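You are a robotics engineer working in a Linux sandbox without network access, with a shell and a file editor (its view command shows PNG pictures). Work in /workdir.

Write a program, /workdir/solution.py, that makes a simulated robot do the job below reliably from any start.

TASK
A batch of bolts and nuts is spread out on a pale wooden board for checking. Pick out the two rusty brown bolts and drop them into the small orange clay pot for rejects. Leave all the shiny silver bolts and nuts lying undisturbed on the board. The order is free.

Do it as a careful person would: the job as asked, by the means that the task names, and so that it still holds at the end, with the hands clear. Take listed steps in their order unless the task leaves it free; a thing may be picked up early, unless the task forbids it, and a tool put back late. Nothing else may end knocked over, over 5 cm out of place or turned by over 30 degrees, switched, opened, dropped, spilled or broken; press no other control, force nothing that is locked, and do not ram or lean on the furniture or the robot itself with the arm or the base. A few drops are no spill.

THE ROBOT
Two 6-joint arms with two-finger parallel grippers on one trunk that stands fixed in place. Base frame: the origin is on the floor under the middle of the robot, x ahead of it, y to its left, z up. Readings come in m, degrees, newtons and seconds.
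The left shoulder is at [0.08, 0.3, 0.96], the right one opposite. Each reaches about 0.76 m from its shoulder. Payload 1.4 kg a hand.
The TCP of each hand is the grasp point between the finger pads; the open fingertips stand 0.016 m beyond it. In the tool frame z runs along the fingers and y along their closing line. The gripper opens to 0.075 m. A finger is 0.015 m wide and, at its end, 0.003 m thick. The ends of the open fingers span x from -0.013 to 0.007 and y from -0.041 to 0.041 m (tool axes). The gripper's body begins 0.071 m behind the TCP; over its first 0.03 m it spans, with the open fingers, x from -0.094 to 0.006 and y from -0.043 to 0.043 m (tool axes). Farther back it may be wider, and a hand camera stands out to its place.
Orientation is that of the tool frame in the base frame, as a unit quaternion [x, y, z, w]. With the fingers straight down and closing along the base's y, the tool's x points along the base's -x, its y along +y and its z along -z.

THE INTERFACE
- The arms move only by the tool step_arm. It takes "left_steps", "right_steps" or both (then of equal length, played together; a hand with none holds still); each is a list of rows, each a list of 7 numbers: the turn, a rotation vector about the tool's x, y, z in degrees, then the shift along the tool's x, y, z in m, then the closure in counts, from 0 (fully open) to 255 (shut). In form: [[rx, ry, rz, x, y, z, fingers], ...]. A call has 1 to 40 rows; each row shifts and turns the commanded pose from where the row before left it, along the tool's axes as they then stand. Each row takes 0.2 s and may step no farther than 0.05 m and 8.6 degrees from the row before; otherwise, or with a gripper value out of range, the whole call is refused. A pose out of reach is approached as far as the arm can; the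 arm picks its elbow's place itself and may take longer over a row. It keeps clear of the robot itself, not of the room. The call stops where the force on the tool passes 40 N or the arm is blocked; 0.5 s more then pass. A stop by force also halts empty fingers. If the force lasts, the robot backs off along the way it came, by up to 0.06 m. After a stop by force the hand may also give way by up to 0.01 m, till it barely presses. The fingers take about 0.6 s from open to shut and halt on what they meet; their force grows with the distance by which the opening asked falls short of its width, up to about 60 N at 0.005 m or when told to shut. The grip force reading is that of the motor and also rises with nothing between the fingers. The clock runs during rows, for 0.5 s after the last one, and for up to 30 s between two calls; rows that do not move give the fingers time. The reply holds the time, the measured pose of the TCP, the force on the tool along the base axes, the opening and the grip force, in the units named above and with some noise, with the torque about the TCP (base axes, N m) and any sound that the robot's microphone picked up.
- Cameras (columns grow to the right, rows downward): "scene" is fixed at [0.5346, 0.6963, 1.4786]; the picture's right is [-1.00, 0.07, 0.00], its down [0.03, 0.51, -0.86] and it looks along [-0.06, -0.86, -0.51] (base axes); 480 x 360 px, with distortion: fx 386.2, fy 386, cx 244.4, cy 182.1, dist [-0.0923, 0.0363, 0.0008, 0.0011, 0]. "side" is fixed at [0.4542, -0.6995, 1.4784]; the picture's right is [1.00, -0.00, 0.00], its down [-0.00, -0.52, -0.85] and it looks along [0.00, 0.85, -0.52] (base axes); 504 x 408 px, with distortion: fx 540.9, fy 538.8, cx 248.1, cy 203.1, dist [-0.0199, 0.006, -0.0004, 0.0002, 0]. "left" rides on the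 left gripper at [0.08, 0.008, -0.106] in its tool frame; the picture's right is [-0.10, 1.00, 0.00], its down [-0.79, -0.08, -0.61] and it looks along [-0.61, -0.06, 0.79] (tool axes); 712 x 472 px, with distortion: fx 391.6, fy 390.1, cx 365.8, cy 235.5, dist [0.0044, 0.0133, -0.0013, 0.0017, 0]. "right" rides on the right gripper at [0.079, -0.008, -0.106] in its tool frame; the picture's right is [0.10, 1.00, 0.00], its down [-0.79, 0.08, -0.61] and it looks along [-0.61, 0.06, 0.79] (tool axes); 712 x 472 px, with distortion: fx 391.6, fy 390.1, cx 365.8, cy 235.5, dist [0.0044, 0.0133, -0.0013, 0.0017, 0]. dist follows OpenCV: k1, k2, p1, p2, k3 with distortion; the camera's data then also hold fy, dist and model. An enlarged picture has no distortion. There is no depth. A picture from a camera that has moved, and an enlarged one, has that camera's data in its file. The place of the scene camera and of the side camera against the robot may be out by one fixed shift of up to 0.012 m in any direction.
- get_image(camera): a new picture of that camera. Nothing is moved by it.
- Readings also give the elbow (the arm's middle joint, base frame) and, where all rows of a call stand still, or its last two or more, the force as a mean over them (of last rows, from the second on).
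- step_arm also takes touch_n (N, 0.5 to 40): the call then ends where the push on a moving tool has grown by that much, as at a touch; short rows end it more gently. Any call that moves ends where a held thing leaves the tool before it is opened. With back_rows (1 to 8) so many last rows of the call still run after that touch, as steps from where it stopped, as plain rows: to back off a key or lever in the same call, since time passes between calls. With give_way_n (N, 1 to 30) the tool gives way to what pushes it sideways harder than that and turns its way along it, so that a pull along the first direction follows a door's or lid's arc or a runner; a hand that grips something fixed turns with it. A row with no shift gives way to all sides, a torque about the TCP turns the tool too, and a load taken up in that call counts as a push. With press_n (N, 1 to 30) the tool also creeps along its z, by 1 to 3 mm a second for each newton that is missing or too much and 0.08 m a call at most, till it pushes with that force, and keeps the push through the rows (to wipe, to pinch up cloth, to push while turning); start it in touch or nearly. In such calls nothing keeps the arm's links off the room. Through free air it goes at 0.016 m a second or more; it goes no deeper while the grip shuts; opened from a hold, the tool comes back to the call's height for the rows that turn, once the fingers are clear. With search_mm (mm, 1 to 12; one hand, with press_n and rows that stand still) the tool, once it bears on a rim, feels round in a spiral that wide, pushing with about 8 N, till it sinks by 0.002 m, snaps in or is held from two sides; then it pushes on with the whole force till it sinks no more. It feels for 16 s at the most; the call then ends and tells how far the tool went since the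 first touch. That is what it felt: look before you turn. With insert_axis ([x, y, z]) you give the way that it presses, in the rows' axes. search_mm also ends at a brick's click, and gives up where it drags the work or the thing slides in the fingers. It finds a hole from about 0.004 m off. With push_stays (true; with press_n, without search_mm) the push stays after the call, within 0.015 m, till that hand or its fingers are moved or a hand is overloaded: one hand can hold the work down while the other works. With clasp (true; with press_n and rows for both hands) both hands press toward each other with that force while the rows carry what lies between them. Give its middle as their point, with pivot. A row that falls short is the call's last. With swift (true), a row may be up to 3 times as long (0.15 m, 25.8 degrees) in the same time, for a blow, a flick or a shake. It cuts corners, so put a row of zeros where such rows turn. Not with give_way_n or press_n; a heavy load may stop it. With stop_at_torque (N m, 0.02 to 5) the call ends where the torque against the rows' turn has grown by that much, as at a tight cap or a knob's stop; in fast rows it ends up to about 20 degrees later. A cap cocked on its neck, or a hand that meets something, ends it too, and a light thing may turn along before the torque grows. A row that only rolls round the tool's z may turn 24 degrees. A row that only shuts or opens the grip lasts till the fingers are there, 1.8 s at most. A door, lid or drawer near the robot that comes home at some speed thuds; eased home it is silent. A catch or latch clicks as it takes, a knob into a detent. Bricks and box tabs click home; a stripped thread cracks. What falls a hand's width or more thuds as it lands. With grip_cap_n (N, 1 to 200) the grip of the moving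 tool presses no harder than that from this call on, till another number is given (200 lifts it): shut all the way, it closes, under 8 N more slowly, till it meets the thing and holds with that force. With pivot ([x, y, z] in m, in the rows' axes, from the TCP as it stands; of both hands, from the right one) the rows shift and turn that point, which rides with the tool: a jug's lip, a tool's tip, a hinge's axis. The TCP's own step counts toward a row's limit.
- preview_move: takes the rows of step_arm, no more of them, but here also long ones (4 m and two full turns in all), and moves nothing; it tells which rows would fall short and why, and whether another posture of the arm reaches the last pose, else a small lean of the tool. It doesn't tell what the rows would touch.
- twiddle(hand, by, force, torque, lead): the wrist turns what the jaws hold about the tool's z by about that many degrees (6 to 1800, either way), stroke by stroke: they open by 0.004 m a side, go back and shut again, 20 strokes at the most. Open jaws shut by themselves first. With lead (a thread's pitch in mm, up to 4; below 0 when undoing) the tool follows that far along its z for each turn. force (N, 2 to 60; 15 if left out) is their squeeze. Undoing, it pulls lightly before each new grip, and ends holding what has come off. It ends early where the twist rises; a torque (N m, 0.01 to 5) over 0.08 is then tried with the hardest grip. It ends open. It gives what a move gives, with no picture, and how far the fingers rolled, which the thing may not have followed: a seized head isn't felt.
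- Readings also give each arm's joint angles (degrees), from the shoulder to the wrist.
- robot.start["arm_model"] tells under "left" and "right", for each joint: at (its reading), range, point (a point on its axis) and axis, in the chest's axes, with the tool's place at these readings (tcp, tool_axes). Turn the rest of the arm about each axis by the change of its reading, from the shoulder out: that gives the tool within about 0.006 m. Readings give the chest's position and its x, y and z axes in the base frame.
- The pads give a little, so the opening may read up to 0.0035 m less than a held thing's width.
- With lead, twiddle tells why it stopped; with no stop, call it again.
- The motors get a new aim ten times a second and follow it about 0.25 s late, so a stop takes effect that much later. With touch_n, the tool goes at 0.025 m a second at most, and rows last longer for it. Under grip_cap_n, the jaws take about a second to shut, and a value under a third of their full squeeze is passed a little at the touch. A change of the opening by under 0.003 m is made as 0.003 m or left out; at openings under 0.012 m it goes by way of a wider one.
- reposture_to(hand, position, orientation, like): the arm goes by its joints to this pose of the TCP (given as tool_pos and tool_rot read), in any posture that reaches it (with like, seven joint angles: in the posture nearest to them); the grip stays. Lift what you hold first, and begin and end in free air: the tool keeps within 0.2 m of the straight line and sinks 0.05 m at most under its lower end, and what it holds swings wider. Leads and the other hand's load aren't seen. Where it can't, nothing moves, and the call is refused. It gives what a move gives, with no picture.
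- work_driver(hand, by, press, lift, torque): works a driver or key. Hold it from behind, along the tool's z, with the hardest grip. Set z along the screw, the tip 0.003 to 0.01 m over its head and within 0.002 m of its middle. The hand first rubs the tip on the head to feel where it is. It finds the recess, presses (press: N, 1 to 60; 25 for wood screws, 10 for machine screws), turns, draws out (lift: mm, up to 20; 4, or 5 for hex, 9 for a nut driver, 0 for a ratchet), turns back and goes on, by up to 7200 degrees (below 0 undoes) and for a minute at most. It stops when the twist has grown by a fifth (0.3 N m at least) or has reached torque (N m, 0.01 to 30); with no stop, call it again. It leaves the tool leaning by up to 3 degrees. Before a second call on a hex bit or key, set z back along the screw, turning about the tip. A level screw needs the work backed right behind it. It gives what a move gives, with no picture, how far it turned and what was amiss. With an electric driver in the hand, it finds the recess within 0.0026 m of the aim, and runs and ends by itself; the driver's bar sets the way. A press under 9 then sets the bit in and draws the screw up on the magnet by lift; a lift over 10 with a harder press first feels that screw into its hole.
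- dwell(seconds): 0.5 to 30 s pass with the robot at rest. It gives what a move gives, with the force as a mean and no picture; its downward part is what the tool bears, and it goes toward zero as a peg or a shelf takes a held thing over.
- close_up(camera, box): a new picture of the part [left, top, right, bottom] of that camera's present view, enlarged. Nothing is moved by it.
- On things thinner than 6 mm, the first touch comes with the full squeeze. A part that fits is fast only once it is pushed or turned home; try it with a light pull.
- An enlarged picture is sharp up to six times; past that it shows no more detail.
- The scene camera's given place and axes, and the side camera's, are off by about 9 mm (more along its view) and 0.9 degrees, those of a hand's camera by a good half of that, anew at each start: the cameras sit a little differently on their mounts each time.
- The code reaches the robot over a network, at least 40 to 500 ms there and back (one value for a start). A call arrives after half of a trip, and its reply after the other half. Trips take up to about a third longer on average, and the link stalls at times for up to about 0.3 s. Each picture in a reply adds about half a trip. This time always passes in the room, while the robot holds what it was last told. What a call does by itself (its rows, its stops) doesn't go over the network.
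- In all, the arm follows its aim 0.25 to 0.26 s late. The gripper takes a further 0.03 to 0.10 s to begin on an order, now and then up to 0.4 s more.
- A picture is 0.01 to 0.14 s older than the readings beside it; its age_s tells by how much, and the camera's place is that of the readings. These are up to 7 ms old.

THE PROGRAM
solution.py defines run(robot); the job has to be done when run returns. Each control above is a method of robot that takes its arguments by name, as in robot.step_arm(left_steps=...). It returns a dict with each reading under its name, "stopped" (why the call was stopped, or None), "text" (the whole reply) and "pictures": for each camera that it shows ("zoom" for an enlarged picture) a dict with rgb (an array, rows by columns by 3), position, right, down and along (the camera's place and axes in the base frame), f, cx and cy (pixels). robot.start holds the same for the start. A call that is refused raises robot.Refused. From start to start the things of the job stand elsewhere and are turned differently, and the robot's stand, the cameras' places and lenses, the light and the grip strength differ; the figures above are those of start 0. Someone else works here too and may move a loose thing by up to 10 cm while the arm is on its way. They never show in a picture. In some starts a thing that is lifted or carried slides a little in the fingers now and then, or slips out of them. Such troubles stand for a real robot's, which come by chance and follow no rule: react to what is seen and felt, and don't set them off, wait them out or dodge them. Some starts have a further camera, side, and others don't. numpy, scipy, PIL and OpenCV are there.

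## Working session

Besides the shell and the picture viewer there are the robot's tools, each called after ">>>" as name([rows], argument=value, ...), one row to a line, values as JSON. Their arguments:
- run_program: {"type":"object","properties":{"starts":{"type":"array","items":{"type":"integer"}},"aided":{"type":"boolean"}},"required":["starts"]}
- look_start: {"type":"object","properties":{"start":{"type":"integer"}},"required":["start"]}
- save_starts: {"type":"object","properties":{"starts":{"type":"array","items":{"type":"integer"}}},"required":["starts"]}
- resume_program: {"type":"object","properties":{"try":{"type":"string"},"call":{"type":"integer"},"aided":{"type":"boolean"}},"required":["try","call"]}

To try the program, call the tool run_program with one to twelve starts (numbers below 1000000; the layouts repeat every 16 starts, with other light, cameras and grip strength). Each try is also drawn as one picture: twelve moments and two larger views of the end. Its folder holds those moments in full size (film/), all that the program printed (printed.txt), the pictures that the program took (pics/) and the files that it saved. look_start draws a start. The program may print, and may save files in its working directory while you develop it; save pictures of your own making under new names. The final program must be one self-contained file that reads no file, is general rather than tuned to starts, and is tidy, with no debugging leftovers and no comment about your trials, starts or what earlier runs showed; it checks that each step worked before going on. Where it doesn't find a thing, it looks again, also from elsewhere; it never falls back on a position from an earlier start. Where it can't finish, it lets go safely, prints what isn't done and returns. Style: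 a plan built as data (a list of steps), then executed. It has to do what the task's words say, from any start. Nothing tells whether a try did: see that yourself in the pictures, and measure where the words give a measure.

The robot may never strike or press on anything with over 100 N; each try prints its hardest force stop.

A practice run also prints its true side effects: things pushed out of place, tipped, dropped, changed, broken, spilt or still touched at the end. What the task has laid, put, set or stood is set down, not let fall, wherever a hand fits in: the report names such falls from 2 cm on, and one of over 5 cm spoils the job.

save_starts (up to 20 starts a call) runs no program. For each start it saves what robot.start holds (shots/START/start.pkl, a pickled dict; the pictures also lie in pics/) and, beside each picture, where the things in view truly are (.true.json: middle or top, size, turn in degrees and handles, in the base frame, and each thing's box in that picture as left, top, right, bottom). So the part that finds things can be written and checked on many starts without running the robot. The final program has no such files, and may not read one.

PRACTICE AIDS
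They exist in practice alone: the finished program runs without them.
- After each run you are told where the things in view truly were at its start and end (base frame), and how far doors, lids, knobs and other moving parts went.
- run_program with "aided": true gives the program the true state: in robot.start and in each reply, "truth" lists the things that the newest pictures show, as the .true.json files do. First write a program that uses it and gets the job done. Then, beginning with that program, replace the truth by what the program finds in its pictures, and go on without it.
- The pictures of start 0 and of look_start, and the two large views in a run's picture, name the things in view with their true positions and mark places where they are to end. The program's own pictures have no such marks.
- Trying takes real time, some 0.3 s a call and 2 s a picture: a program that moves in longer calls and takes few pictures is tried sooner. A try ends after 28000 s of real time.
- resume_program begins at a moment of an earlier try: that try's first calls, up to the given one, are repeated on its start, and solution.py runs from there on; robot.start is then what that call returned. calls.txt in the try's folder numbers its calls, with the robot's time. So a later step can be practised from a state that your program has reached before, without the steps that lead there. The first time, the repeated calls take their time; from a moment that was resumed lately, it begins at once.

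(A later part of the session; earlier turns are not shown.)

```bash
cd /workdir && cp main.py solution.py && cmp main.py solution.py && ls runs | awk -F_ '{print $1}' | sort | uniq -c | tr '\n' ' '; echo; for d in runs/0*; do if [ -f $d/printed.txt ]; then n=$(grep -c -i "slip\|left the" $d/printed.txt); if [ "$n" != "0" ]; then echo "$d $n: $(grep -i 'slip\|left the' $d/printed.txt | head -2 | cut -c1-150 | tr '\n' '|')"; fi; fi; done; cat fault.py
```

```text
      1 002       8 003       1 004       2 005       1 006       4 007       8 008       1 009       6 010       8 011       5 012       5 013       6 014      12 015      12 016       6 017 
runs/012_start100002 2: approach_pot: the bolt slipped out|approach_pot: the bolt slipped out|
runs/012_start200004 2: approach_pot: the bolt slipped out|approach_pot: the bolt slipped out|
runs/012_start300006 2: approach_pot: the bolt slipped out|approach_pot: the bolt slipped out|
runs/012_start400007 2: approach_pot: the bolt slipped out|approach_pot: the bolt slipped out|
runs/012_start500009 2: approach_pot: the bolt slipped out|approach_pot: the bolt slipped out|
runs/013_start1000 2: approach_pot: the bolt slipped out|approach_pot: the bolt slipped out|
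runs/013_start2001 1: approach_pot: the bolt slipped out|
runs/013_start3004 1: approach_pot: the bolt slipped out|
runs/013_start4010 1: approach_pot: the bolt slipped out|
runs/013_start5012 2: approach_pot: the bolt slipped out|approach_pot: the bolt slipped out|
runs/017_start1000 2: approach_pot: the bolt slipped out|approach_pot: the bolt slipped out|
runs/017_start20003 1: approach_pot: the bolt slipped out|
runs/017_start2001 2: approach_pot: the bolt slipped out|approach_pot: the bolt slipped out|
runs/017_start3004 2: approach_pot: the bolt slipped out|approach_pot: the bolt slipped out|
runs/017_start4010 2: approach_pot: the bolt slipped out|approach_pot: the bolt slipped out|
runs/017_start5012 2: approach_pot: the bolt slipped out|approach_pot: the bolt slipped out|

# ======== development only: injected slips ========
_ap = Job.approach_pot; _rng = [None]; _inj = set()
def approach_pot(self):
    if _rng[0] is None: _rng[0] = np.random.default_rng(int(_V[0]["pic"]["rgb"].sum()))
    r, h = _rng[0], self.hand
    if self.dropped not in _inj:
        _inj.add(self.dropped)
        for _ in range(1500):
            f = r.uniform(0.25, 0.7); p = self.bolt.middle + f * (self.pot.place - self.bolt.middle) + [r.uniform(-.03, .03), 0, 0]
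            p[2] = self.pot.z + r.uniform(-0.02, 0.02)
            pose = Pose(p, tool_turn(r.choice([-1,1]) * r.uniform(55, 105), r.uniform(15, 55), r.uniform(-30,30)))
            one = Pose(p[None], Rotation.concatenate([pose.turn]))
            if h.arm.reaches(pose)[0] and clear_of_pot(one, self.pot)[0] and p[0] > 0.57: break
        _l("INJECT", _mm(p)); h.move(pose); h.set_fingers(0.03); h.set_fingers(0)
        self.check_held()
    _ap(self)
Job.approach_pot = approach_pot
```

>>> run_program(starts=[81011,81029,81038,81055,81056,81073,81090,81108,81127,81145,81163,81181])

```text
start 81011: the program ran to its end; ended at 145 s after 82 calls; force stops 0; side effects: none; picture: runs/018_start81011/film.png
truly, at the start (base frame, m): scrap bolt middle [0.65, 0.152, 0.906], turned 0.0 degrees; clay pot middle [0.69, -0.092, 0.921], turned -25.0 degrees; scrap bolt middle [0.68, 0.072, 0.906], turned 0.0 degrees; hex bolt middle [0.644, 0.112, 0.905], turned 0.0 degrees; hex bolt middle [0.633, 0.192, 0.904], turned 0.0 degrees; hex bolt middle [0.677, 0.042, 0.905], turned -1.0 degrees; hex bolt middle [0.685, 0.129, 0.903], turned 0.0 degrees; hex bolt middle [0.686, 0.201, 0.903], turned 0.0 degrees; hex bolt middle [0.63, 0.031, 0.904], turned -3.0 degrees; hex nut middle [0.69, 0.152, 0.904], turned 0.0 degrees; hex nut middle [0.597, 0.072, 0.905], turned 0.0 degrees; sign board middle [0.64, 0.112, 0.889], turned 90.0 degrees; wood block middle [0.825, 0.25, 0.925], turned -85.0 degrees
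truly, at the end (base frame, m): scrap bolt middle [0.682, -0.099, 0.921], turned -60.0 degrees; clay pot middle [0.689, -0.092, 0.921], turned -25.0 degrees; scrap bolt middle [0.693, -0.089, 0.914], turned 14.0 degrees; hex bolt middle [0.644, 0.112, 0.905], turned 0.0 degrees; hex bolt middle [0.633, 0.192, 0.904], turned 0.0 degrees; hex bolt middle [0.677, 0.042, 0.905], turned -1.0 degrees; hex bolt middle [0.686, 0.129, 0.903], turned 0.0 degrees; hex bolt middle [0.687, 0.201, 0.903], turned 0.0 degrees; hex bolt middle [0.63, 0.031, 0.904], turned -3.0 degrees; hex nut middle [0.69, 0.152, 0.904], turned 0.0 degrees; hex nut middle [0.597, 0.072, 0.905], turned 0.0 degrees; sign board middle [0.64, 0.112, 0.889], turned 90.0 degrees
truly, parts that move: cordless drill chuck turns from 0 (shut) to 360 (open) degrees: 0 at the start, 0 to 0 on the way, 0 at the end; cordless drill trigger slides from 0 (shut) to 8 (open) mm: -0 at the start, -0 to -0 on the way, -0 at the end; deck screw slides from 0 (shut) to 27 (open) mm: 0 at the start, 0 to 0 on the way, 0 at the end
Done: the rusty bolts are in the pot.

start 81029: the program ran to its end; ended at 217 s after 130 calls; force stops 0; side effects: none; picture: runs/018_start81029/film.png
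truly, at the start (base frame, m): scrap bolt middle [0.65, 0.117, 0.906], turned 0.0 degrees; clay pot middle [0.608, -0.235, 0.921], turned 147.0 degrees; scrap bolt middle [0.68, 0.037, 0.906], turned 0.0 degrees; hex bolt middle [0.644, 0.077, 0.905], turned 0.0 degrees; hex bolt middle [0.633, 0.157, 0.904], turned 0.0 degrees; hex bolt middle [0.677, 0.007, 0.905], turned -1.0 degrees; hex bolt middle [0.685, 0.094, 0.903], turned 0.0 degrees; hex bolt middle [0.686, 0.166, 0.903], turned 0.0 degrees; hex bolt middle [0.63, -0.004, 0.904], turned -3.0 degrees; hex nut middle [0.69, 0.117, 0.904], turned 0.0 degrees; hex nut middle [0.597, 0.037, 0.905], turned 0.0 degrees; sign board middle [0.64, 0.077, 0.889], turned 90.0 degrees; wood block middle [0.825, 0.2, 0.925], turned -85.0 degrees
truly, at the end (base frame, m): scrap bolt middle [0.614, -0.233, 0.908], turned -46.0 degrees; clay pot middle [0.608, -0.235, 0.921], turned 147.0 degrees; scrap bolt middle [0.607, -0.251, 0.919], turned -86.0 degrees; hex bolt middle [0.644, 0.077, 0.905], turned 0.0 degrees; hex bolt middle [0.633, 0.157, 0.904], turned 0.0 degrees; hex bolt middle [0.677, 0.007, 0.905], turned -1.0 degrees; hex bolt middle [0.686, 0.094, 0.903], turned 0.0 degrees; hex bolt middle [0.687, 0.166, 0.903], turned 0.0 degrees; hex bolt middle [0.63, -0.004, 0.904], turned -3.0 degrees; hex nut middle [0.69, 0.117, 0.904], turned 0.0 degrees; hex nut middle [0.597, 0.037, 0.905], turned 0.0 degrees; sign board middle [0.64, 0.077, 0.889], turned 90.0 degrees
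truly, parts that move: cordless drill chuck turns from 0 (shut) to 360 (open) degrees: 0 at the start, 0 to 0 on the way, 0 at the end; cordless drill trigger slides from 0 (shut) to 8 (open) mm: -0 at the start, -0 to -0 on the way, -0 at the end; deck screw slides from 0 (shut) to 27 (open) mm: 0 at the start, 0 to 0 on the way, 0 at the end
centre_over_pot: the pot is not under the bolt
Done: the rusty bolts are in the pot.

start 81038: the program ran to its end; ended at 196 s after 115 calls; force stops 0; side effects: none; picture: runs/018_start81038/film.png
truly, at the start (base frame, m): scrap bolt middle [0.6, 0.088, 0.906], turned 0.0 degrees; clay pot middle [0.549, -0.301, 0.921], turned -50.0 degrees; scrap bolt middle [0.63, 0.008, 0.906], turned 0.0 degrees; hex bolt middle [0.594, 0.048, 0.905], turned 0.0 degrees; hex bolt middle [0.583, 0.128, 0.904], turned 0.0 degrees; hex bolt middle [0.627, -0.022, 0.905], turned -1.0 degrees; hex bolt middle [0.635, 0.065, 0.903], turned 0.0 degrees; hex bolt middle [0.636, 0.137, 0.903], turned 0.0 degrees; hex bolt middle [0.58, -0.033, 0.904], turned -3.0 degrees; hex nut middle [0.64, 0.088, 0.904], turned 0.0 degrees; hex nut middle [0.547, 0.008, 0.905], turned 0.0 degrees; sign board middle [0.59, 0.048, 0.889], turned 90.0 degrees; wood block middle [0.775, 0.3, 0.925], turned -85.0 degrees; screw board middle [0.6, -0.65, 0.918], turned -90.0 degrees; battery pack middle [0.83, -0.25, 0.911], turned 8.0 degrees
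truly, at the end (base frame, m): scrap bolt middle [0.538, -0.284, 0.915], turned 151.0 degrees; clay pot middle [0.549, -0.301, 0.921], turned -51.0 degrees; scrap bolt middle [0.558, -0.305, 0.918], turned 95.0 degrees; hex bolt middle [0.594, 0.048, 0.905], turned 0.0 degrees; hex bolt middle [0.583, 0.128, 0.904], turned 0.0 degrees; hex bolt middle [0.627, -0.022, 0.905], turned -1.0 degrees; hex bolt middle [0.636, 0.065, 0.903], turned 0.0 degrees; hex bolt middle [0.637, 0.137, 0.903], turned 0.0 degrees; hex bolt middle [0.58, -0.033, 0.904], turned -3.0 degrees; hex nut middle [0.64, 0.088, 0.904], turned 0.0 degrees; hex nut middle [0.547, 0.008, 0.905], turned 0.0 degrees; sign board middle [0.59, 0.048, 0.889], turned 90.0 degrees; wood block middle [0.775, 0.3, 0.925], turned -85.0 degrees; cordless drill chuck middle [0.768, -0.046, 1.107], turned to 0.0 degrees (shut 0.0, open 360.0)
truly, parts that move: deck screw slides from 0 (shut) to 27 (open) mm: 0 at the start, 0 to 0 on the way, 0 at the end; cordless drill chuck turns from 0 (shut) to 360 (open) degrees: 0 at the start, 0 to 0 on the way, 0 at the end; cordless drill trigger slides from 0 (shut) to 8 (open) mm: -0 at the start, -0 to -0 on the way, -0 at the end
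Done: the rusty bolts are in the pot.

start 81055: the program ran to its end; ended at 168 s after 113 calls; force stops 0; side effects: none; picture: runs/018_start81055/film.png
truly, at the start (base frame, m): scrap bolt middle [0.6, 0.217, 0.906], turned 0.0 degrees; clay pot middle [0.671, -0.147, 0.921], turned -50.0 degrees; scrap bolt middle [0.63, 0.137, 0.906], turned 0.0 degrees; hex bolt middle [0.594, 0.177, 0.905], turned 0.0 degrees; hex bolt middle [0.583, 0.257, 0.904], turned 0.0 degrees; hex bolt middle [0.627, 0.107, 0.905], turned -1.0 degrees; hex bolt middle [0.635, 0.194, 0.903], turned 0.0 degrees; hex bolt middle [0.636, 0.266, 0.903], turned 0.0 degrees; hex bolt middle [0.58, 0.096, 0.904], turned -3.0 degrees; hex nut middle [0.64, 0.217, 0.904], turned 0.0 degrees; hex nut middle [0.547, 0.137, 0.905], turned 0.0 degrees; sign board middle [0.59, 0.177, 0.889], turned 90.0 degrees; wood block middle [0.775, 0.3, 0.925], turned -85.0 degrees; screw board middle [0.6, -0.65, 0.918], turned -90.0 degrees; battery pack middle [0.83, -0.25, 0.911], turned 8.0 degrees
truly, at the end (base frame, m): scrap bolt middle [0.676, -0.147, 0.907], turned -58.0 degrees; clay pot middle [0.671, -0.146, 0.921], turned -50.0 degrees; scrap bolt middle [0.663, -0.162, 0.918], turned -168.0 degrees; hex bolt middle [0.594, 0.177, 0.905], turned 0.0 degrees; hex bolt middle [0.583, 0.257, 0.904], turned 0.0 degrees; hex bolt middle [0.627, 0.107, 0.905], turned -1.0 degrees; hex bolt middle [0.636, 0.194, 0.903], turned 0.0 degrees; hex bolt middle [0.637, 0.266, 0.903], turned 0.0 degrees; hex bolt middle [0.58, 0.096, 0.904], turned -3.0 degrees; hex nut middle [0.64, 0.217, 0.904], turned 0.0 degrees; hex nut middle [0.547, 0.137, 0.905], turned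 0.0 degrees; sign board middle [0.59, 0.177, 0.889], turned 90.0 degrees; wood block middle [0.775, 0.3, 0.925], turned -85.0 degrees; cordless drill chuck middle [0.768, -0.046, 1.107], turned to 0.0 degrees (shut 0.0, open 360.0)
truly, parts that move: cordless drill chuck turns from 0 (shut) to 360 (open) degrees: 0 at the start, 0 to 0 on the way, 0 at the end; deck screw slides from 0 (shut) to 27 (open) mm: 0 at the start, 0 to 0 on the way, 0 at the end; cordless drill trigger slides from 0 (shut) to 8 (open) mm: -0 at the start, -0 to -0 on the way, -0 at the end; cordless drill direction switch turns from -28 (shut) to 28 (open) degrees: -28 at the start, -28 to -28 on the way, -28 at the end
Done: the rusty bolts are in the pot.

start 81056: the program ran to its end; ended at 138 s after 89 calls; force stops 0; side effects: none; picture: runs/018_start81056/film.png
truly, at the start (base frame, m): scrap bolt middle [0.6, 0.155, 0.906], turned 0.0 degrees; clay pot middle [0.574, -0.202, 0.921], turned 37.0 degrees; scrap bolt middle [0.63, 0.075, 0.906], turned 0.0 degrees; hex bolt middle [0.594, 0.115, 0.905], turned 0.0 degrees; hex bolt middle [0.583, 0.195, 0.904], turned 0.0 degrees; hex bolt middle [0.627, 0.045, 0.905], turned -1.0 degrees; hex bolt middle [0.635, 0.132, 0.903], turned 0.0 degrees; hex bolt middle [0.636, 0.204, 0.903], turned 0.0 degrees; hex bolt middle [0.58, 0.034, 0.904], turned -3.0 degrees; hex nut middle [0.64, 0.155, 0.904], turned 0.0 degrees; hex nut middle [0.547, 0.075, 0.905], turned 0.0 degrees; sign board middle [0.59, 0.115, 0.889], turned 90.0 degrees; wood block middle [0.775, 0.2, 0.925], turned -85.0 degrees; yellow sponge middle [0.8, 0.425, 0.9]; battery pack middle [0.83, -0.35, 0.911], turned 8.0 degrees
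truly, at the end (base frame, m): scrap bolt middle [0.559, -0.203, 0.913], turned 95.0 degrees; clay pot middle [0.574, -0.202, 0.921], turned 37.0 degrees; scrap bolt middle [0.568, -0.184, 0.919], turned 134.0 degrees; hex bolt middle [0.594, 0.115, 0.905], turned 0.0 degrees; hex bolt middle [0.583, 0.195, 0.904], turned 0.0 degrees; hex bolt middle [0.627, 0.045, 0.905], turned -1.0 degrees; hex bolt middle [0.636, 0.132, 0.903], turned 0.0 degrees; hex bolt middle [0.637, 0.204, 0.903], turned 0.0 degrees; hex bolt middle [0.58, 0.034, 0.904], turned -3.0 degrees; hex nut middle [0.64, 0.155, 0.904], turned 0.0 degrees; hex nut middle [0.547, 0.075, 0.905], turned 0.0 degrees; sign board middle [0.59, 0.115, 0.889], turned 90.0 degrees; cordless drill chuck middle [0.768, -0.146, 1.107], turned to 0.0 degrees (shut 0.0, open 360.0); wood block middle [0.775, 0.2, 0.925], turned -85.0 degrees
truly, parts that move: cordless drill chuck turns from 0 (shut) to 360 (open) degrees: 0 at the start, 0 to 0 on the way, 0 at the end; cordless drill trigger slides from 0 (shut) to 8 (open) mm: -0 at the start, -0 to -0 on the way, -0 at the end; deck screw slides from 0 (shut) to 27 (open) mm: 0 at the start, 0 to 0 on the way, 0 at the end
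Done: the rusty bolts are in the pot.

start 81073: the program ran to its end; ended at 162 s after 111 calls; force stops 0; side effects: none; picture: runs/018_start81073/film.png
truly, at the start (base frame, m): scrap bolt middle [0.6, 0.0, 0.906], turned 0.0 degrees; clay pot middle [0.56, -0.275, 0.921], turned 94.0 degrees; scrap bolt middle [0.63, -0.08, 0.906], turned 0.0 degrees; hex bolt middle [0.594, -0.04, 0.905], turned 0.0 degrees; hex bolt middle [0.583, 0.04, 0.904], turned 0.0 degrees; hex bolt middle [0.627, -0.11, 0.905], turned -1.0 degrees; hex bolt middle [0.635, -0.023, 0.903], turned 0.0 degrees; hex bolt middle [0.636, 0.049, 0.903], turned 0.0 degrees; hex bolt middle [0.58, -0.121, 0.904], turned -3.0 degrees; hex nut middle [0.64, 0.0, 0.904], turned 0.0 degrees; hex nut middle [0.547, -0.08, 0.905], turned 0.0 degrees; sign board middle [0.59, -0.04, 0.889], turned 90.0 degrees; wood block middle [0.775, 0.2, 0.925], turned -85.0 degrees; battery pack middle [0.83, -0.35, 0.911], turned 8.0 degrees
truly, at the end (base frame, m): scrap bolt middle [0.548, -0.266, 0.913], turned 100.0 degrees; clay pot middle [0.558, -0.276, 0.921], turned 95.0 degrees; scrap bolt middle [0.569, -0.266, 0.918], turned 91.0 degrees; hex bolt middle [0.594, -0.04, 0.905], turned 0.0 degrees; hex bolt middle [0.583, 0.04, 0.904], turned 0.0 degrees; hex bolt middle [0.627, -0.11, 0.905], turned -1.0 degrees; hex bolt middle [0.636, -0.023, 0.903], turned 0.0 degrees; hex bolt middle [0.637, 0.049, 0.903], turned 0.0 degrees; hex bolt middle [0.58, -0.121, 0.904], turned -3.0 degrees; hex nut middle [0.64, 0.0, 0.904], turned 0.0 degrees; hex nut middle [0.547, -0.08, 0.905], turned 0.0 degrees; sign board middle [0.59, -0.04, 0.889], turned 90.0 degrees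; cordless drill chuck middle [0.768, -0.146, 1.107], turned to 0.0 degrees (shut 0.0, open 360.0); wood block middle [0.775, 0.2, 0.925], turned -85.0 degrees
truly, parts that move: cordless drill chuck turns from 0 (shut) to 360 (open) degrees: 0 at the start, 0 to 0 on the way, 0 at the end; cordless drill trigger slides from 0 (shut) to 8 (open) mm: -0 at the start, -0 to -0 on the way, -0 at the end; deck screw slides from 0 (shut) to 27 (open) mm: 0 at the start, 0 to 0 on the way, 0 at the end
Done: the rusty bolts are in the pot.

start 81090: the program ran to its end; ended at 128 s after 84 calls; force stops 0; side effects: none; picture: runs/018_start81090/film.png
truly, at the start (base frame, m): scrap bolt middle [0.6, -0.048, 0.906], turned 0.0 degrees; clay pot middle [0.583, -0.429, 0.921], turned 60.0 degrees; scrap bolt middle [0.63, -0.128, 0.906], turned 0.0 degrees; hex bolt middle [0.594, -0.088, 0.905], turned 0.0 degrees; hex bolt middle [0.583, -0.008, 0.904], turned 0.0 degrees; hex bolt middle [0.627, -0.158, 0.905], turned -1.0 degrees; hex bolt middle [0.635, -0.071, 0.903], turned 0.0 degrees; hex bolt middle [0.636, 0.001, 0.903], turned 0.0 degrees; hex bolt middle [0.58, -0.169, 0.904], turned -3.0 degrees; hex nut middle [0.64, -0.048, 0.904], turned 0.0 degrees; hex nut middle [0.547, -0.128, 0.905], turned 0.0 degrees; sign board middle [0.59, -0.088, 0.889], turned 90.0 degrees; wood block middle [0.775, 0.25, 0.925], turned -85.0 degrees; deck screw middle [0.6, -0.62, 0.981], slid to 0.0 (shut 0.0, open 0.027); battery pack middle [0.83, -0.3, 0.911], turned 8.0 degrees; yellow sponge middle [0.8, 0.475, 0.9]
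truly, at the end (base frame, m): scrap bolt middle [0.589, -0.429, 0.904], turned -97.0 degrees; clay pot middle [0.583, -0.428, 0.921], turned 61.0 degrees; scrap bolt middle [0.569, -0.431, 0.918], turned -96.0 degrees; hex bolt middle [0.594, -0.088, 0.905], turned 0.0 degrees; hex bolt middle [0.583, -0.008, 0.904], turned 0.0 degrees; hex bolt middle [0.627, -0.158, 0.905], turned -1.0 degrees; hex bolt middle [0.635, -0.071, 0.903], turned 0.0 degrees; hex bolt middle [0.636, 0.001, 0.903], turned 0.0 degrees; hex bolt middle [0.58, -0.169, 0.904], turned -3.0 degrees; hex nut middle [0.64, -0.048, 0.904], turned 0.0 degrees; hex nut middle [0.547, -0.128, 0.905], turned 0.0 degrees; sign board middle [0.59, -0.088, 0.889], turned 90.0 degrees; wood block middle [0.775, 0.25, 0.925], turned -85.0 degrees; cordless drill chuck middle [0.768, -0.096, 1.107], turned to 0.0 degrees (shut 0.0, open 360.0); deck screw middle [0.6, -0.62, 0.981], slid to 0.0 (shut 0.0, open 0.027)
truly, parts that move: deck screw slides from 0 (shut) to 27 (open) mm: 0 at the start, 0 to 0 on the way, 0 at the end; cordless drill chuck turns from 0 (shut) to 360 (open) degrees: 0 at the start, 0 to 0 on the way, 0 at the end; cordless drill trigger slides from 0 (shut) to 8 (open) mm: -0 at the start, -0 to -0 on the way, -0 at the end
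Done: the rusty bolts are in the pot.

start 81108: the program ran to its end; ended at 120 s after 83 calls; force stops 0; side effects: none; picture: runs/018_start81108/film.png
truly, at the start (base frame, m): scrap bolt middle [0.6, -0.007, 0.906], turned 0.0 degrees; clay pot middle [0.615, -0.407, 0.921], turned 107.0 degrees; scrap bolt middle [0.63, -0.087, 0.906], turned 0.0 degrees; hex bolt middle [0.594, -0.047, 0.905], turned 0.0 degrees; hex bolt middle [0.583, 0.033, 0.904], turned 0.0 degrees; hex bolt middle [0.627, -0.117, 0.905], turned -1.0 degrees; hex bolt middle [0.635, -0.03, 0.903], turned 0.0 degrees; hex bolt middle [0.636, 0.042, 0.903], turned 0.0 degrees; hex bolt middle [0.58, -0.128, 0.904], turned -3.0 degrees; hex nut middle [0.64, -0.007, 0.904], turned 0.0 degrees; hex nut middle [0.547, -0.087, 0.905], turned 0.0 degrees; sign board middle [0.59, -0.047, 0.889], turned 90.0 degrees; wood block middle [0.775, 0.2, 0.925], turned -85.0 degrees; yellow sponge middle [0.8, 0.425, 0.9]; deck screw middle [0.6, -0.67, 0.981], slid to 0.0 (shut 0.0, open 0.027); battery pack middle [0.83, -0.35, 0.911], turned 8.0 degrees
truly, at the end (base frame, m): scrap bolt middle [0.625, -0.404, 0.909], turned -46.0 degrees; clay pot middle [0.617, -0.407, 0.921], turned 106.0 degrees; scrap bolt middle [0.609, -0.414, 0.915], turned 174.0 degrees; hex bolt middle [0.594, -0.047, 0.905], turned 0.0 degrees; hex bolt middle [0.583, 0.033, 0.904], turned 0.0 degrees; hex bolt middle [0.627, -0.117, 0.905], turned -1.0 degrees; hex bolt middle [0.636, -0.03, 0.903], turned 0.0 degrees; hex bolt middle [0.636, 0.042, 0.903], turned 0.0 degrees; hex bolt middle [0.58, -0.128, 0.904], turned -3.0 degrees; hex nut middle [0.64, -0.007, 0.904], turned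 0.0 degrees; hex nut middle [0.547, -0.087, 0.905], turned 0.0 degrees; sign board middle [0.59, -0.047, 0.889], turned 90.0 degrees; cordless drill chuck middle [0.768, -0.146, 1.107], turned to 0.0 degrees (shut 0.0, open 360.0); wood block middle [0.775, 0.2, 0.925], turned -85.0 degrees
truly, parts that move: deck screw slides from 0 (shut) to 27 (open) mm: 0 at the start, 0 to 0 on the way, 0 at the end; cordless drill chuck turns from 0 (shut) to 360 (open) degrees: 0 at the start, 0 to 0 on the way, 0 at the end; cordless drill trigger slides from 0 (shut) to 8 (open) mm: -0 at the start, -0 to -0 on the way, -0 at the end
Done: the rusty bolts are in the pot.

start 81127: the program ran to its end; ended at 133 s after 83 calls; force stops 0; side effects: none; picture: runs/018_start81127/film.png
truly, at the start (base frame, m): scrap bolt middle [0.6, 0.066, 0.906], turned 0.0 degrees; clay pot middle [0.589, -0.281, 0.921], turned -106.0 degrees; scrap bolt middle [0.63, -0.014, 0.906], turned 0.0 degrees; hex bolt middle [0.594, 0.026, 0.905], turned 0.0 degrees; hex bolt middle [0.583, 0.106, 0.904], turned 0.0 degrees; hex bolt middle [0.627, -0.044, 0.905], turned -1.0 degrees; hex bolt middle [0.635, 0.043, 0.903], turned 0.0 degrees; hex bolt middle [0.636, 0.115, 0.903], turned 0.0 degrees; hex bolt middle [0.58, -0.055, 0.904], turned -3.0 degrees; hex nut middle [0.64, 0.066, 0.904], turned 0.0 degrees; hex nut middle [0.547, -0.014, 0.905], turned 0.0 degrees; sign board middle [0.59, 0.026, 0.889], turned 90.0 degrees; deck screw middle [0.6, -0.57, 0.981], slid to 0.0 (shut 0.0, open 0.027); wood block middle [0.775, 0.3, 0.925], turned -85.0 degrees; screw board middle [0.6, -0.65, 0.918], turned -90.0 degrees; deck screw middle [0.6, -0.65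, 0.981], slid to 0.0 (shut 0.0, open 0.027)
truly, at the end (base frame, m): scrap bolt middle [0.594, -0.273, 0.921], turned -25.0 degrees; clay pot middle [0.588, -0.281, 0.921], turned -105.0 degrees; scrap bolt middle [0.585, -0.284, 0.913], turned -132.0 degrees; hex bolt middle [0.594, 0.026, 0.905], turned 0.0 degrees; hex bolt middle [0.583, 0.106, 0.904], turned 0.0 degrees; hex bolt middle [0.627, -0.044, 0.905], turned -1.0 degrees; hex bolt middle [0.636, 0.043, 0.903], turned 0.0 degrees; hex bolt middle [0.637, 0.115, 0.903], turned 0.0 degrees; hex bolt middle [0.58, -0.055, 0.904], turned -3.0 degrees; hex nut middle [0.64, 0.066, 0.904], turned 0.0 degrees; hex nut middle [0.547, -0.014, 0.905], turned 0.0 degrees; sign board middle [0.59, 0.026, 0.889], turned 90.0 degrees; deck screw middle [0.6, -0.57, 0.981], slid to 0.0 (shut 0.0, open 0.027); wood block middle [0.775, 0.3, 0.925], turned -85.0 degrees; cordless drill chuck middle [0.768, -0.046, 1.107], turned to 0.0 degrees (shut 0.0, open 360.0)
truly, parts that move: deck screw slides from 0 (shut) to 27 (open) mm: 0 at the start, 0 to 0 on the way, 0 at the end; cordless drill chuck turns from 0 (shut) to 360 (open) degrees: 0 at the start, 0 to 0 on the way, 0 at the end; cordless drill trigger slides from 0 (shut) to 8 (open) mm: -0 at the start, -0 to -0 on the way, -0 at the end
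Done: the rusty bolts are in the pot.

start 81145: the program ran to its end; ended at 117 s after 82 calls; force stops 0; side effects: none; picture: runs/018_start81145/film.png
truly, at the start (base frame, m): scrap bolt middle [0.65, 0.333, 0.906], turned 0.0 degrees; clay pot middle [0.624, -0.01, 0.921], turned 36.0 degrees; scrap bolt middle [0.68, 0.253, 0.906], turned 0.0 degrees; hex bolt middle [0.644, 0.293, 0.905], turned 0.0 degrees; hex bolt middle [0.633, 0.373, 0.904], turned 0.0 degrees; hex bolt middle [0.677, 0.223, 0.905], turned -1.0 degrees; hex bolt middle [0.685, 0.31, 0.903], turned 0.0 degrees; hex bolt middle [0.686, 0.382, 0.903], turned 0.0 degrees; hex bolt middle [0.63, 0.212, 0.904], turned -3.0 degrees; hex nut middle [0.69, 0.333, 0.904], turned 0.0 degrees; hex nut middle [0.597, 0.253, 0.905], turned 0.0 degrees; sign board middle [0.64, 0.293, 0.889], turned 90.0 degrees; wood block middle [0.825, 0.3, 0.925], turned -85.0 degrees; screw board middle [0.65, -0.65, 0.918], turned -90.0 degrees
truly, at the end (base frame, m): scrap bolt middle [0.631, -0.006, 0.908], turned 94.0 degrees; clay pot middle [0.624, -0.011, 0.921], turned 35.0 degrees; scrap bolt middle [0.616, 0.002, 0.918], turned 64.0 degrees; hex bolt middle [0.644, 0.293, 0.905], turned 0.0 degrees; hex bolt middle [0.633, 0.373, 0.904], turned 0.0 degrees; hex bolt middle [0.677, 0.223, 0.905], turned -1.0 degrees; hex bolt middle [0.686, 0.31, 0.903], turned 0.0 degrees; hex bolt middle [0.687, 0.382, 0.903], turned 0.0 degrees; hex bolt middle [0.63, 0.212, 0.904], turned -3.0 degrees; hex nut middle [0.69, 0.333, 0.904], turned 0.0 degrees; hex nut middle [0.597, 0.253, 0.905], turned 0.0 degrees; sign board middle [0.64, 0.293, 0.889], turned 90.0 degrees
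truly, parts that move: deck screw slides from 0 (shut) to 27 (open) mm: 0 at the start, 0 to 0 on the way, 0 at the end; cordless drill chuck turns from 0 (shut) to 360 (open) degrees: 0 at the start, 0 to 0 on the way, 0 at the end; cordless drill trigger slides from 0 (shut) to 8 (open) mm: -0 at the start, -0 to -0 on the way, -0 at the end
Done: the rusty bolts are in the pot.

start 81163: the program ran to its end; ended at 113 s after 82 calls; force stops 0; side effects: none; picture: runs/018_start81163/film.png
truly, at the start (base frame, m): scrap bolt middle [0.6, -0.097, 0.906], turned 0.0 degrees; clay pot middle [0.575, -0.337, 0.921], turned 21.0 degrees; scrap bolt middle [0.63, -0.177, 0.906], turned 0.0 degrees; hex bolt middle [0.594, -0.137, 0.905], turned 0.0 degrees; hex bolt middle [0.583, -0.057, 0.904], turned 0.0 degrees; hex bolt middle [0.627, -0.207, 0.905], turned -1.0 degrees; hex bolt middle [0.635, -0.12, 0.903], turned 0.0 degrees; hex bolt middle [0.636, -0.048, 0.903], turned 0.0 degrees; hex bolt middle [0.58, -0.218, 0.904], turned -3.0 degrees; hex nut middle [0.64, -0.097, 0.904], turned 0.0 degrees; hex nut middle [0.547, -0.177, 0.905], turned 0.0 degrees; sign board middle [0.59, -0.137, 0.889], turned 90.0 degrees; wood block middle [0.775, 0.25, 0.925], turned -85.0 degrees; deck screw middle [0.6, -0.62, 0.981], slid to 0.0 (shut 0.0, open 0.027); battery pack middle [0.83, -0.3, 0.911], turned 8.0 degrees; yellow sponge middle [0.8, 0.475, 0.9]
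truly, at the end (base frame, m): scrap bolt middle [0.581, -0.334, 0.913], turned -180.0 degrees; clay pot middle [0.575, -0.337, 0.921], turned 21.0 degrees; scrap bolt middle [0.561, -0.344, 0.918], turned 168.0 degrees; hex bolt middle [0.594, -0.137, 0.905], turned 0.0 degrees; hex bolt middle [0.583, -0.057, 0.904], turned 0.0 degrees; hex bolt middle [0.627, -0.207, 0.905], turned -1.0 degrees; hex bolt middle [0.635, -0.12, 0.903], turned 0.0 degrees; hex bolt middle [0.637, -0.048, 0.903], turned 0.0 degrees; hex bolt middle [0.58, -0.218, 0.904], turned -3.0 degrees; hex nut middle [0.64, -0.097, 0.904], turned 0.0 degrees; hex nut middle [0.547, -0.177, 0.905], turned 0.0 degrees; sign board middle [0.59, -0.137, 0.889], turned 90.0 degrees; wood block middle [0.775, 0.25, 0.925], turned -85.0 degrees; cordless drill chuck middle [0.768, -0.096, 1.107], turned to 0.0 degrees (shut 0.0, open 360.0); deck screw middle [0.6, -0.62, 0.981], slid to 0.0 (shut 0.0, open 0.027)
truly, parts that move: deck screw slides from 0 (shut) to 27 (open) mm: 0 at the start, 0 to 0 on the way, 0 at the end; cordless drill chuck turns from 0 (shut) to 360 (open) degrees: 0 at the start, 0 to 0 on the way, 0 at the end; cordless drill trigger slides from 0 (shut) to 8 (open) mm: -0 at the start, -0 to -0 on the way, -0 at the end
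Done: the rusty bolts are in the pot.

start 81181: the program ran to its end; ended at 145 s after 93 calls; force stops 0; side effects: none; picture: runs/018_start81181/film.png
truly, at the start (base frame, m): scrap bolt middle [0.6, -0.039, 0.906], turned 0.0 degrees; clay pot middle [0.53, -0.421, 0.921], turned 175.0 degrees; scrap bolt middle [0.63, -0.119, 0.906], turned 0.0 degrees; hex bolt middle [0.594, -0.079, 0.905], turned 0.0 degrees; hex bolt middle [0.583, 0.001, 0.904], turned 0.0 degrees; hex bolt middle [0.627, -0.149, 0.905], turned -1.0 degrees; hex bolt middle [0.635, -0.062, 0.903], turned 0.0 degrees; hex bolt middle [0.636, 0.01, 0.903], turned 0.0 degrees; hex bolt middle [0.58, -0.16, 0.904], turned -3.0 degrees; hex nut middle [0.64, -0.039, 0.904], turned 0.0 degrees; hex nut middle [0.547, -0.119, 0.905], turned 0.0 degrees; sign board middle [0.59, -0.079, 0.889], turned 90.0 degrees; deck screw middle [0.6, -0.57, 0.981], slid to 0.0 (shut 0.0, open 0.027); wood block middle [0.775, 0.3, 0.925], turned -85.0 degrees; screw board middle [0.6, -0.65, 0.918], turned -90.0 degrees; deck screw middle [0.6, -0.65, 0.981], slid to 0.0 (shut 0.0, open 0.027)
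truly, at the end (base frame, m): scrap bolt middle [0.532, -0.421, 0.905], turned 17.0 degrees; clay pot middle [0.53, -0.42, 0.921], turned 174.0 degrees; scrap bolt middle [0.537, -0.407, 0.918], turned 113.0 degrees; hex bolt middle [0.594, -0.079, 0.905], turned 0.0 degrees; hex bolt middle [0.583, 0.001, 0.904], turned 0.0 degrees; hex bolt middle [0.627, -0.149, 0.905], turned -1.0 degrees; hex bolt middle [0.635, -0.062, 0.903], turned 0.0 degrees; hex bolt middle [0.637, 0.01, 0.903], turned 0.0 degrees; hex bolt middle [0.58, -0.16, 0.904], turned -3.0 degrees; hex nut middle [0.64, -0.039, 0.904], turned 0.0 degrees; hex nut middle [0.547, -0.119, 0.905], turned 0.0 degrees; sign board middle [0.59, -0.079, 0.889], turned 90.0 degrees; deck screw middle [0.6, -0.57, 0.981], slid to 0.0 (shut 0.0, open 0.027); wood block middle [0.775, 0.3, 0.925], turned -85.0 degrees; cordless drill chuck middle [0.768, -0.046, 1.107], turned to 0.0 degrees (shut 0.0, open 360.0)
truly, parts that move: deck screw slides from 0 (shut) to 27 (open) mm: 0 at the start, 0 to 0 on the way, 0 at the end; cordless drill chuck turns from 0 (shut) to 360 (open) degrees: 0 at the start, 0 to 0 on the way, 0 at the end; cordless drill trigger slides from 0 (shut) to 8 (open) mm: -0 at the start, -0 to -0 on the way, -0 at the end
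Done: the rusty bolts are in the pot.
```

```bash
cd /workdir && ls runs/018_start81029 runs/018_start81029/film && cat runs/018_start81029/printed.txt && python3 - <<'E'
from PIL import Image
import glob
fs=sorted(glob.glob('runs/018_start*/film.png'))
print([Image.open(f).size for f in fs][:2])
E
```

```text
runs/018_start81029:
calls.txt
film
film.png
pics
printed.txt
solution.py

runs/018_start81029/film:
00_0s.png
01_21s.png
02_33s.png
03_52s.png
04_71s.png
05_82s.png
06_104s.png
07_117s.png
08_138s.png
09_164s.png
10_185s.png
11_217s.png
centre_over_pot: the pot is not under the bolt
Done: the rusty bolts are in the pot.
[(1280, 1000), (1280, 1000)]
```

View /workdir/runs/018_start81029/film.png

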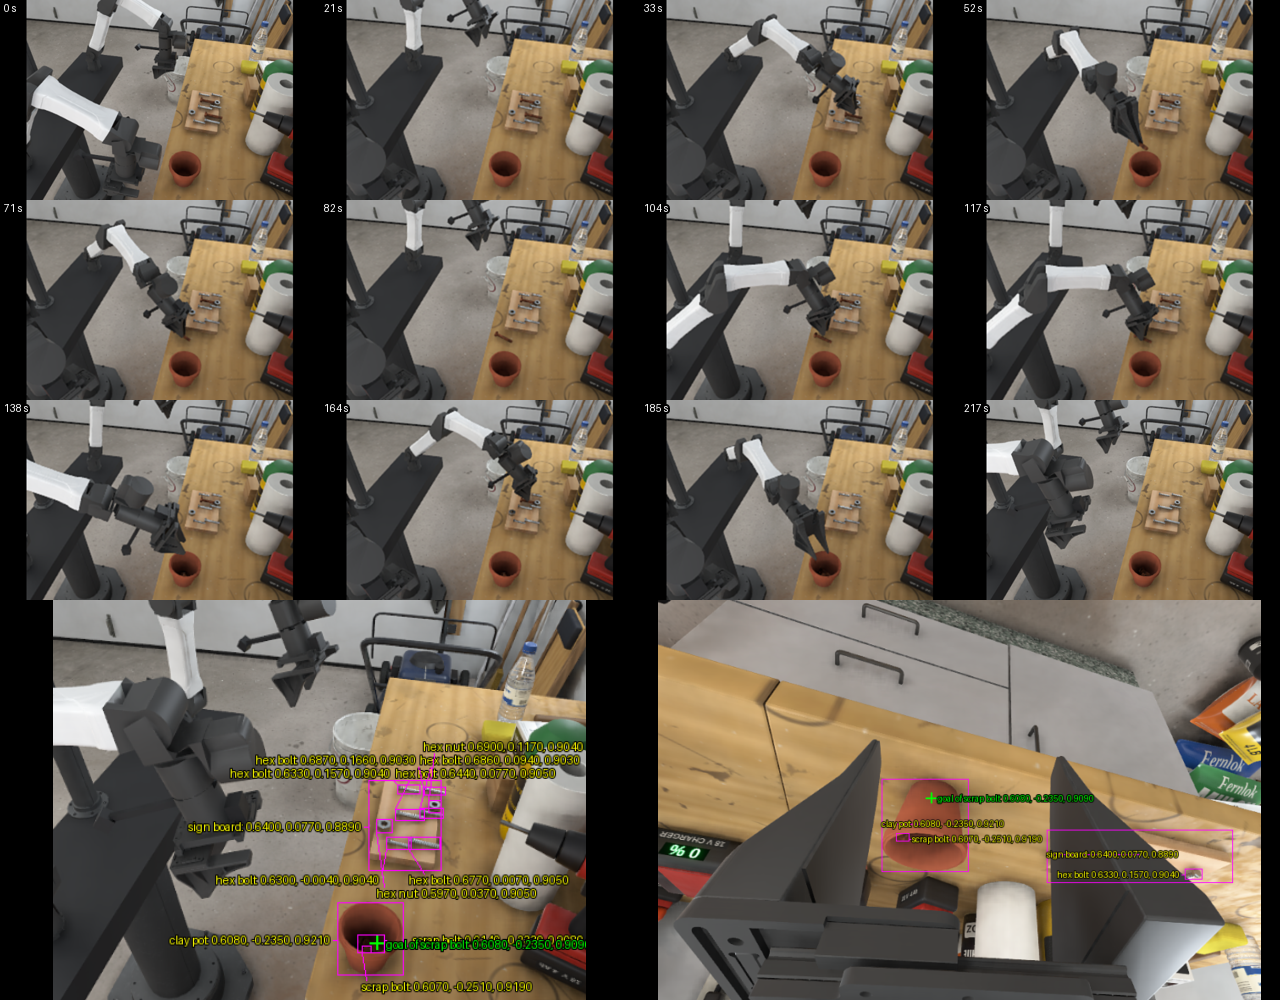

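```bash
cd /workdir && python3 - <<'E'
from PIL import Image, ImageDraw
import glob
ds=sorted(glob.glob('runs/018_start*'))
ims=[]
for d in ds:
    f=sorted(glob.glob(d+'/film/11_*.png'))[0]
    im=Image.open(f).convert('RGB'); im=im.resize((480,360)); ImageDraw.Draw(im).text((5,5),d[-5:],fill='yellow'); ims.append(im)
W=Image.new('RGB',(480*4,360*3))
for i,im in enumerate(ims): W.paste(im,(480*(i%4),360*(i//4)))
W.save('/tmp/ends.png')
E
for d in runs/0*; do case $d in runs/012*|runs/013*|runs/014*|runs/017*) continue;; esac; grep -H -i "stopped\|slipped\|did not\|not where\|not under" $d/printed.txt 2>/dev/null | cut -c1-170; done | head -40; cmp main.py solution.py && cmp solution.py runs/018_start81029/solution.py && grep -n "open(\|pickle\|truth\|import " solution.py
```

```text
runs/008_start3/printed.txt:Trying again: the bolt is not where it was
runs/010_start14/printed.txt:centre_over_pot: the pot is not under the bolt
runs/010_start5/printed.txt:centre_over_pot: the pot is not under the bolt
runs/010_start5/printed.txt:centre_over_pot: the pot is not under the bolt
runs/010_start5/printed.txt:centre_over_pot: the pot is not under the bolt
runs/010_start5/printed.txt:centre_over_pot: the pot is not under the bolt
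runs/010_start5/printed.txt:centre_over_pot: the pot is not under the bolt
runs/010_start5/printed.txt:centre_over_pot: the pot is not under the bolt
runs/010_start5/printed.txt:centre_over_pot: the pot is not under the bolt
runs/010_start5/printed.txt:centre_over_pot: the pot is not under the bolt
runs/010_start5/printed.txt:centre_over_pot: the pot is not under the bolt
runs/010_start5/printed.txt:centre_over_pot: the pot is not under the bolt
runs/010_start5/printed.txt:centre_over_pot: the pot is not under the bolt
runs/010_start5/printed.txt:centre_over_pot: the pot is not under the bolt
runs/011_start21/printed.txt:centre_over_pot: the pot is not under the bolt
runs/015_start7013/printed.txt:centre_over_pot: the pot is not under the bolt
runs/015_start7013/printed.txt:centre_over_pot: the pot is not under the bolt
runs/016_start20003/printed.txt:release: the left arm stopped: out of reach
runs/016_start310005/printed.txt:centre_over_pot: the pot is not under the bolt
runs/016_start310005/printed.txt:centre_over_pot: the pot is not under the bolt
runs/018_start81029/printed.txt:centre_over_pot: the pot is not under the bolt
7:import itertools
8:from collections import namedtuple
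10:import cv2
11:import numpy as np
12:from scipy.ndimage import map_coordinates
13:from scipy.optimize import least_squares
14:from scipy.spatial.transform import Rotation
```

View /tmp/ends.png

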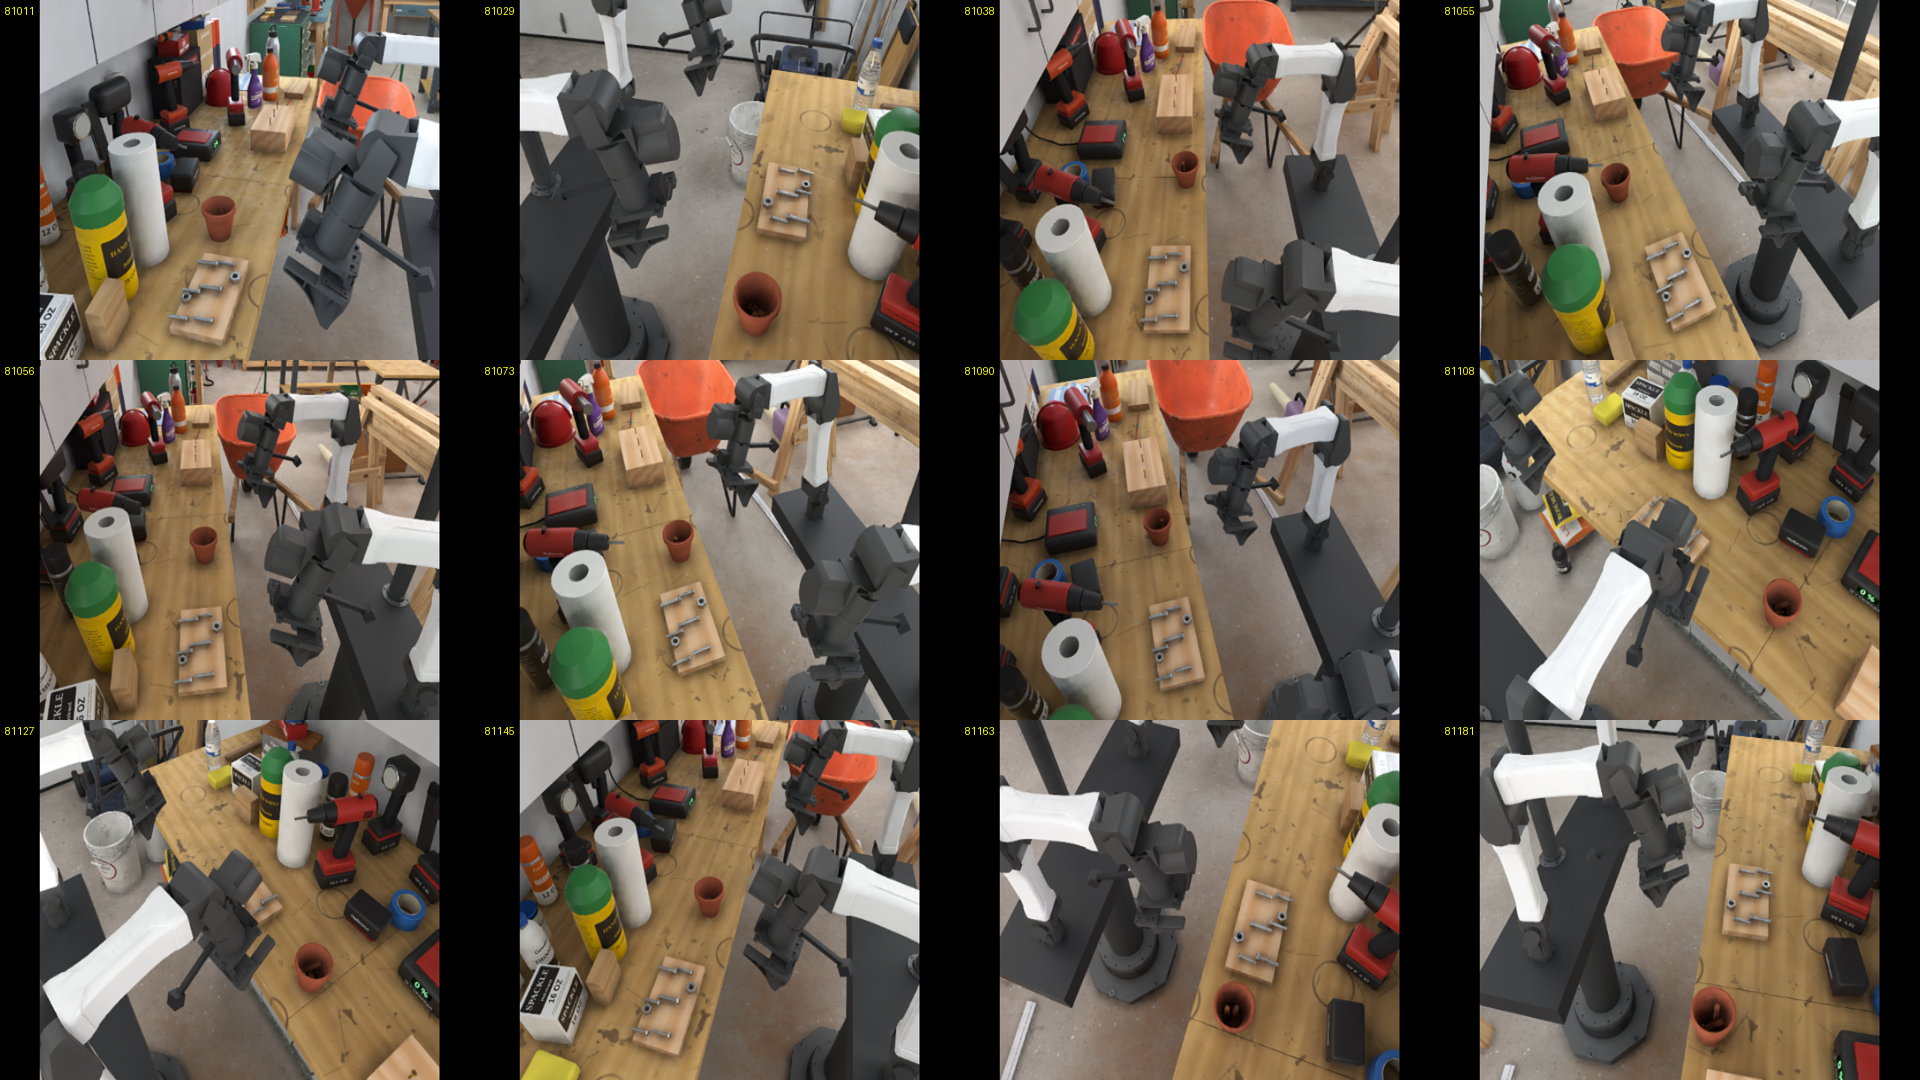

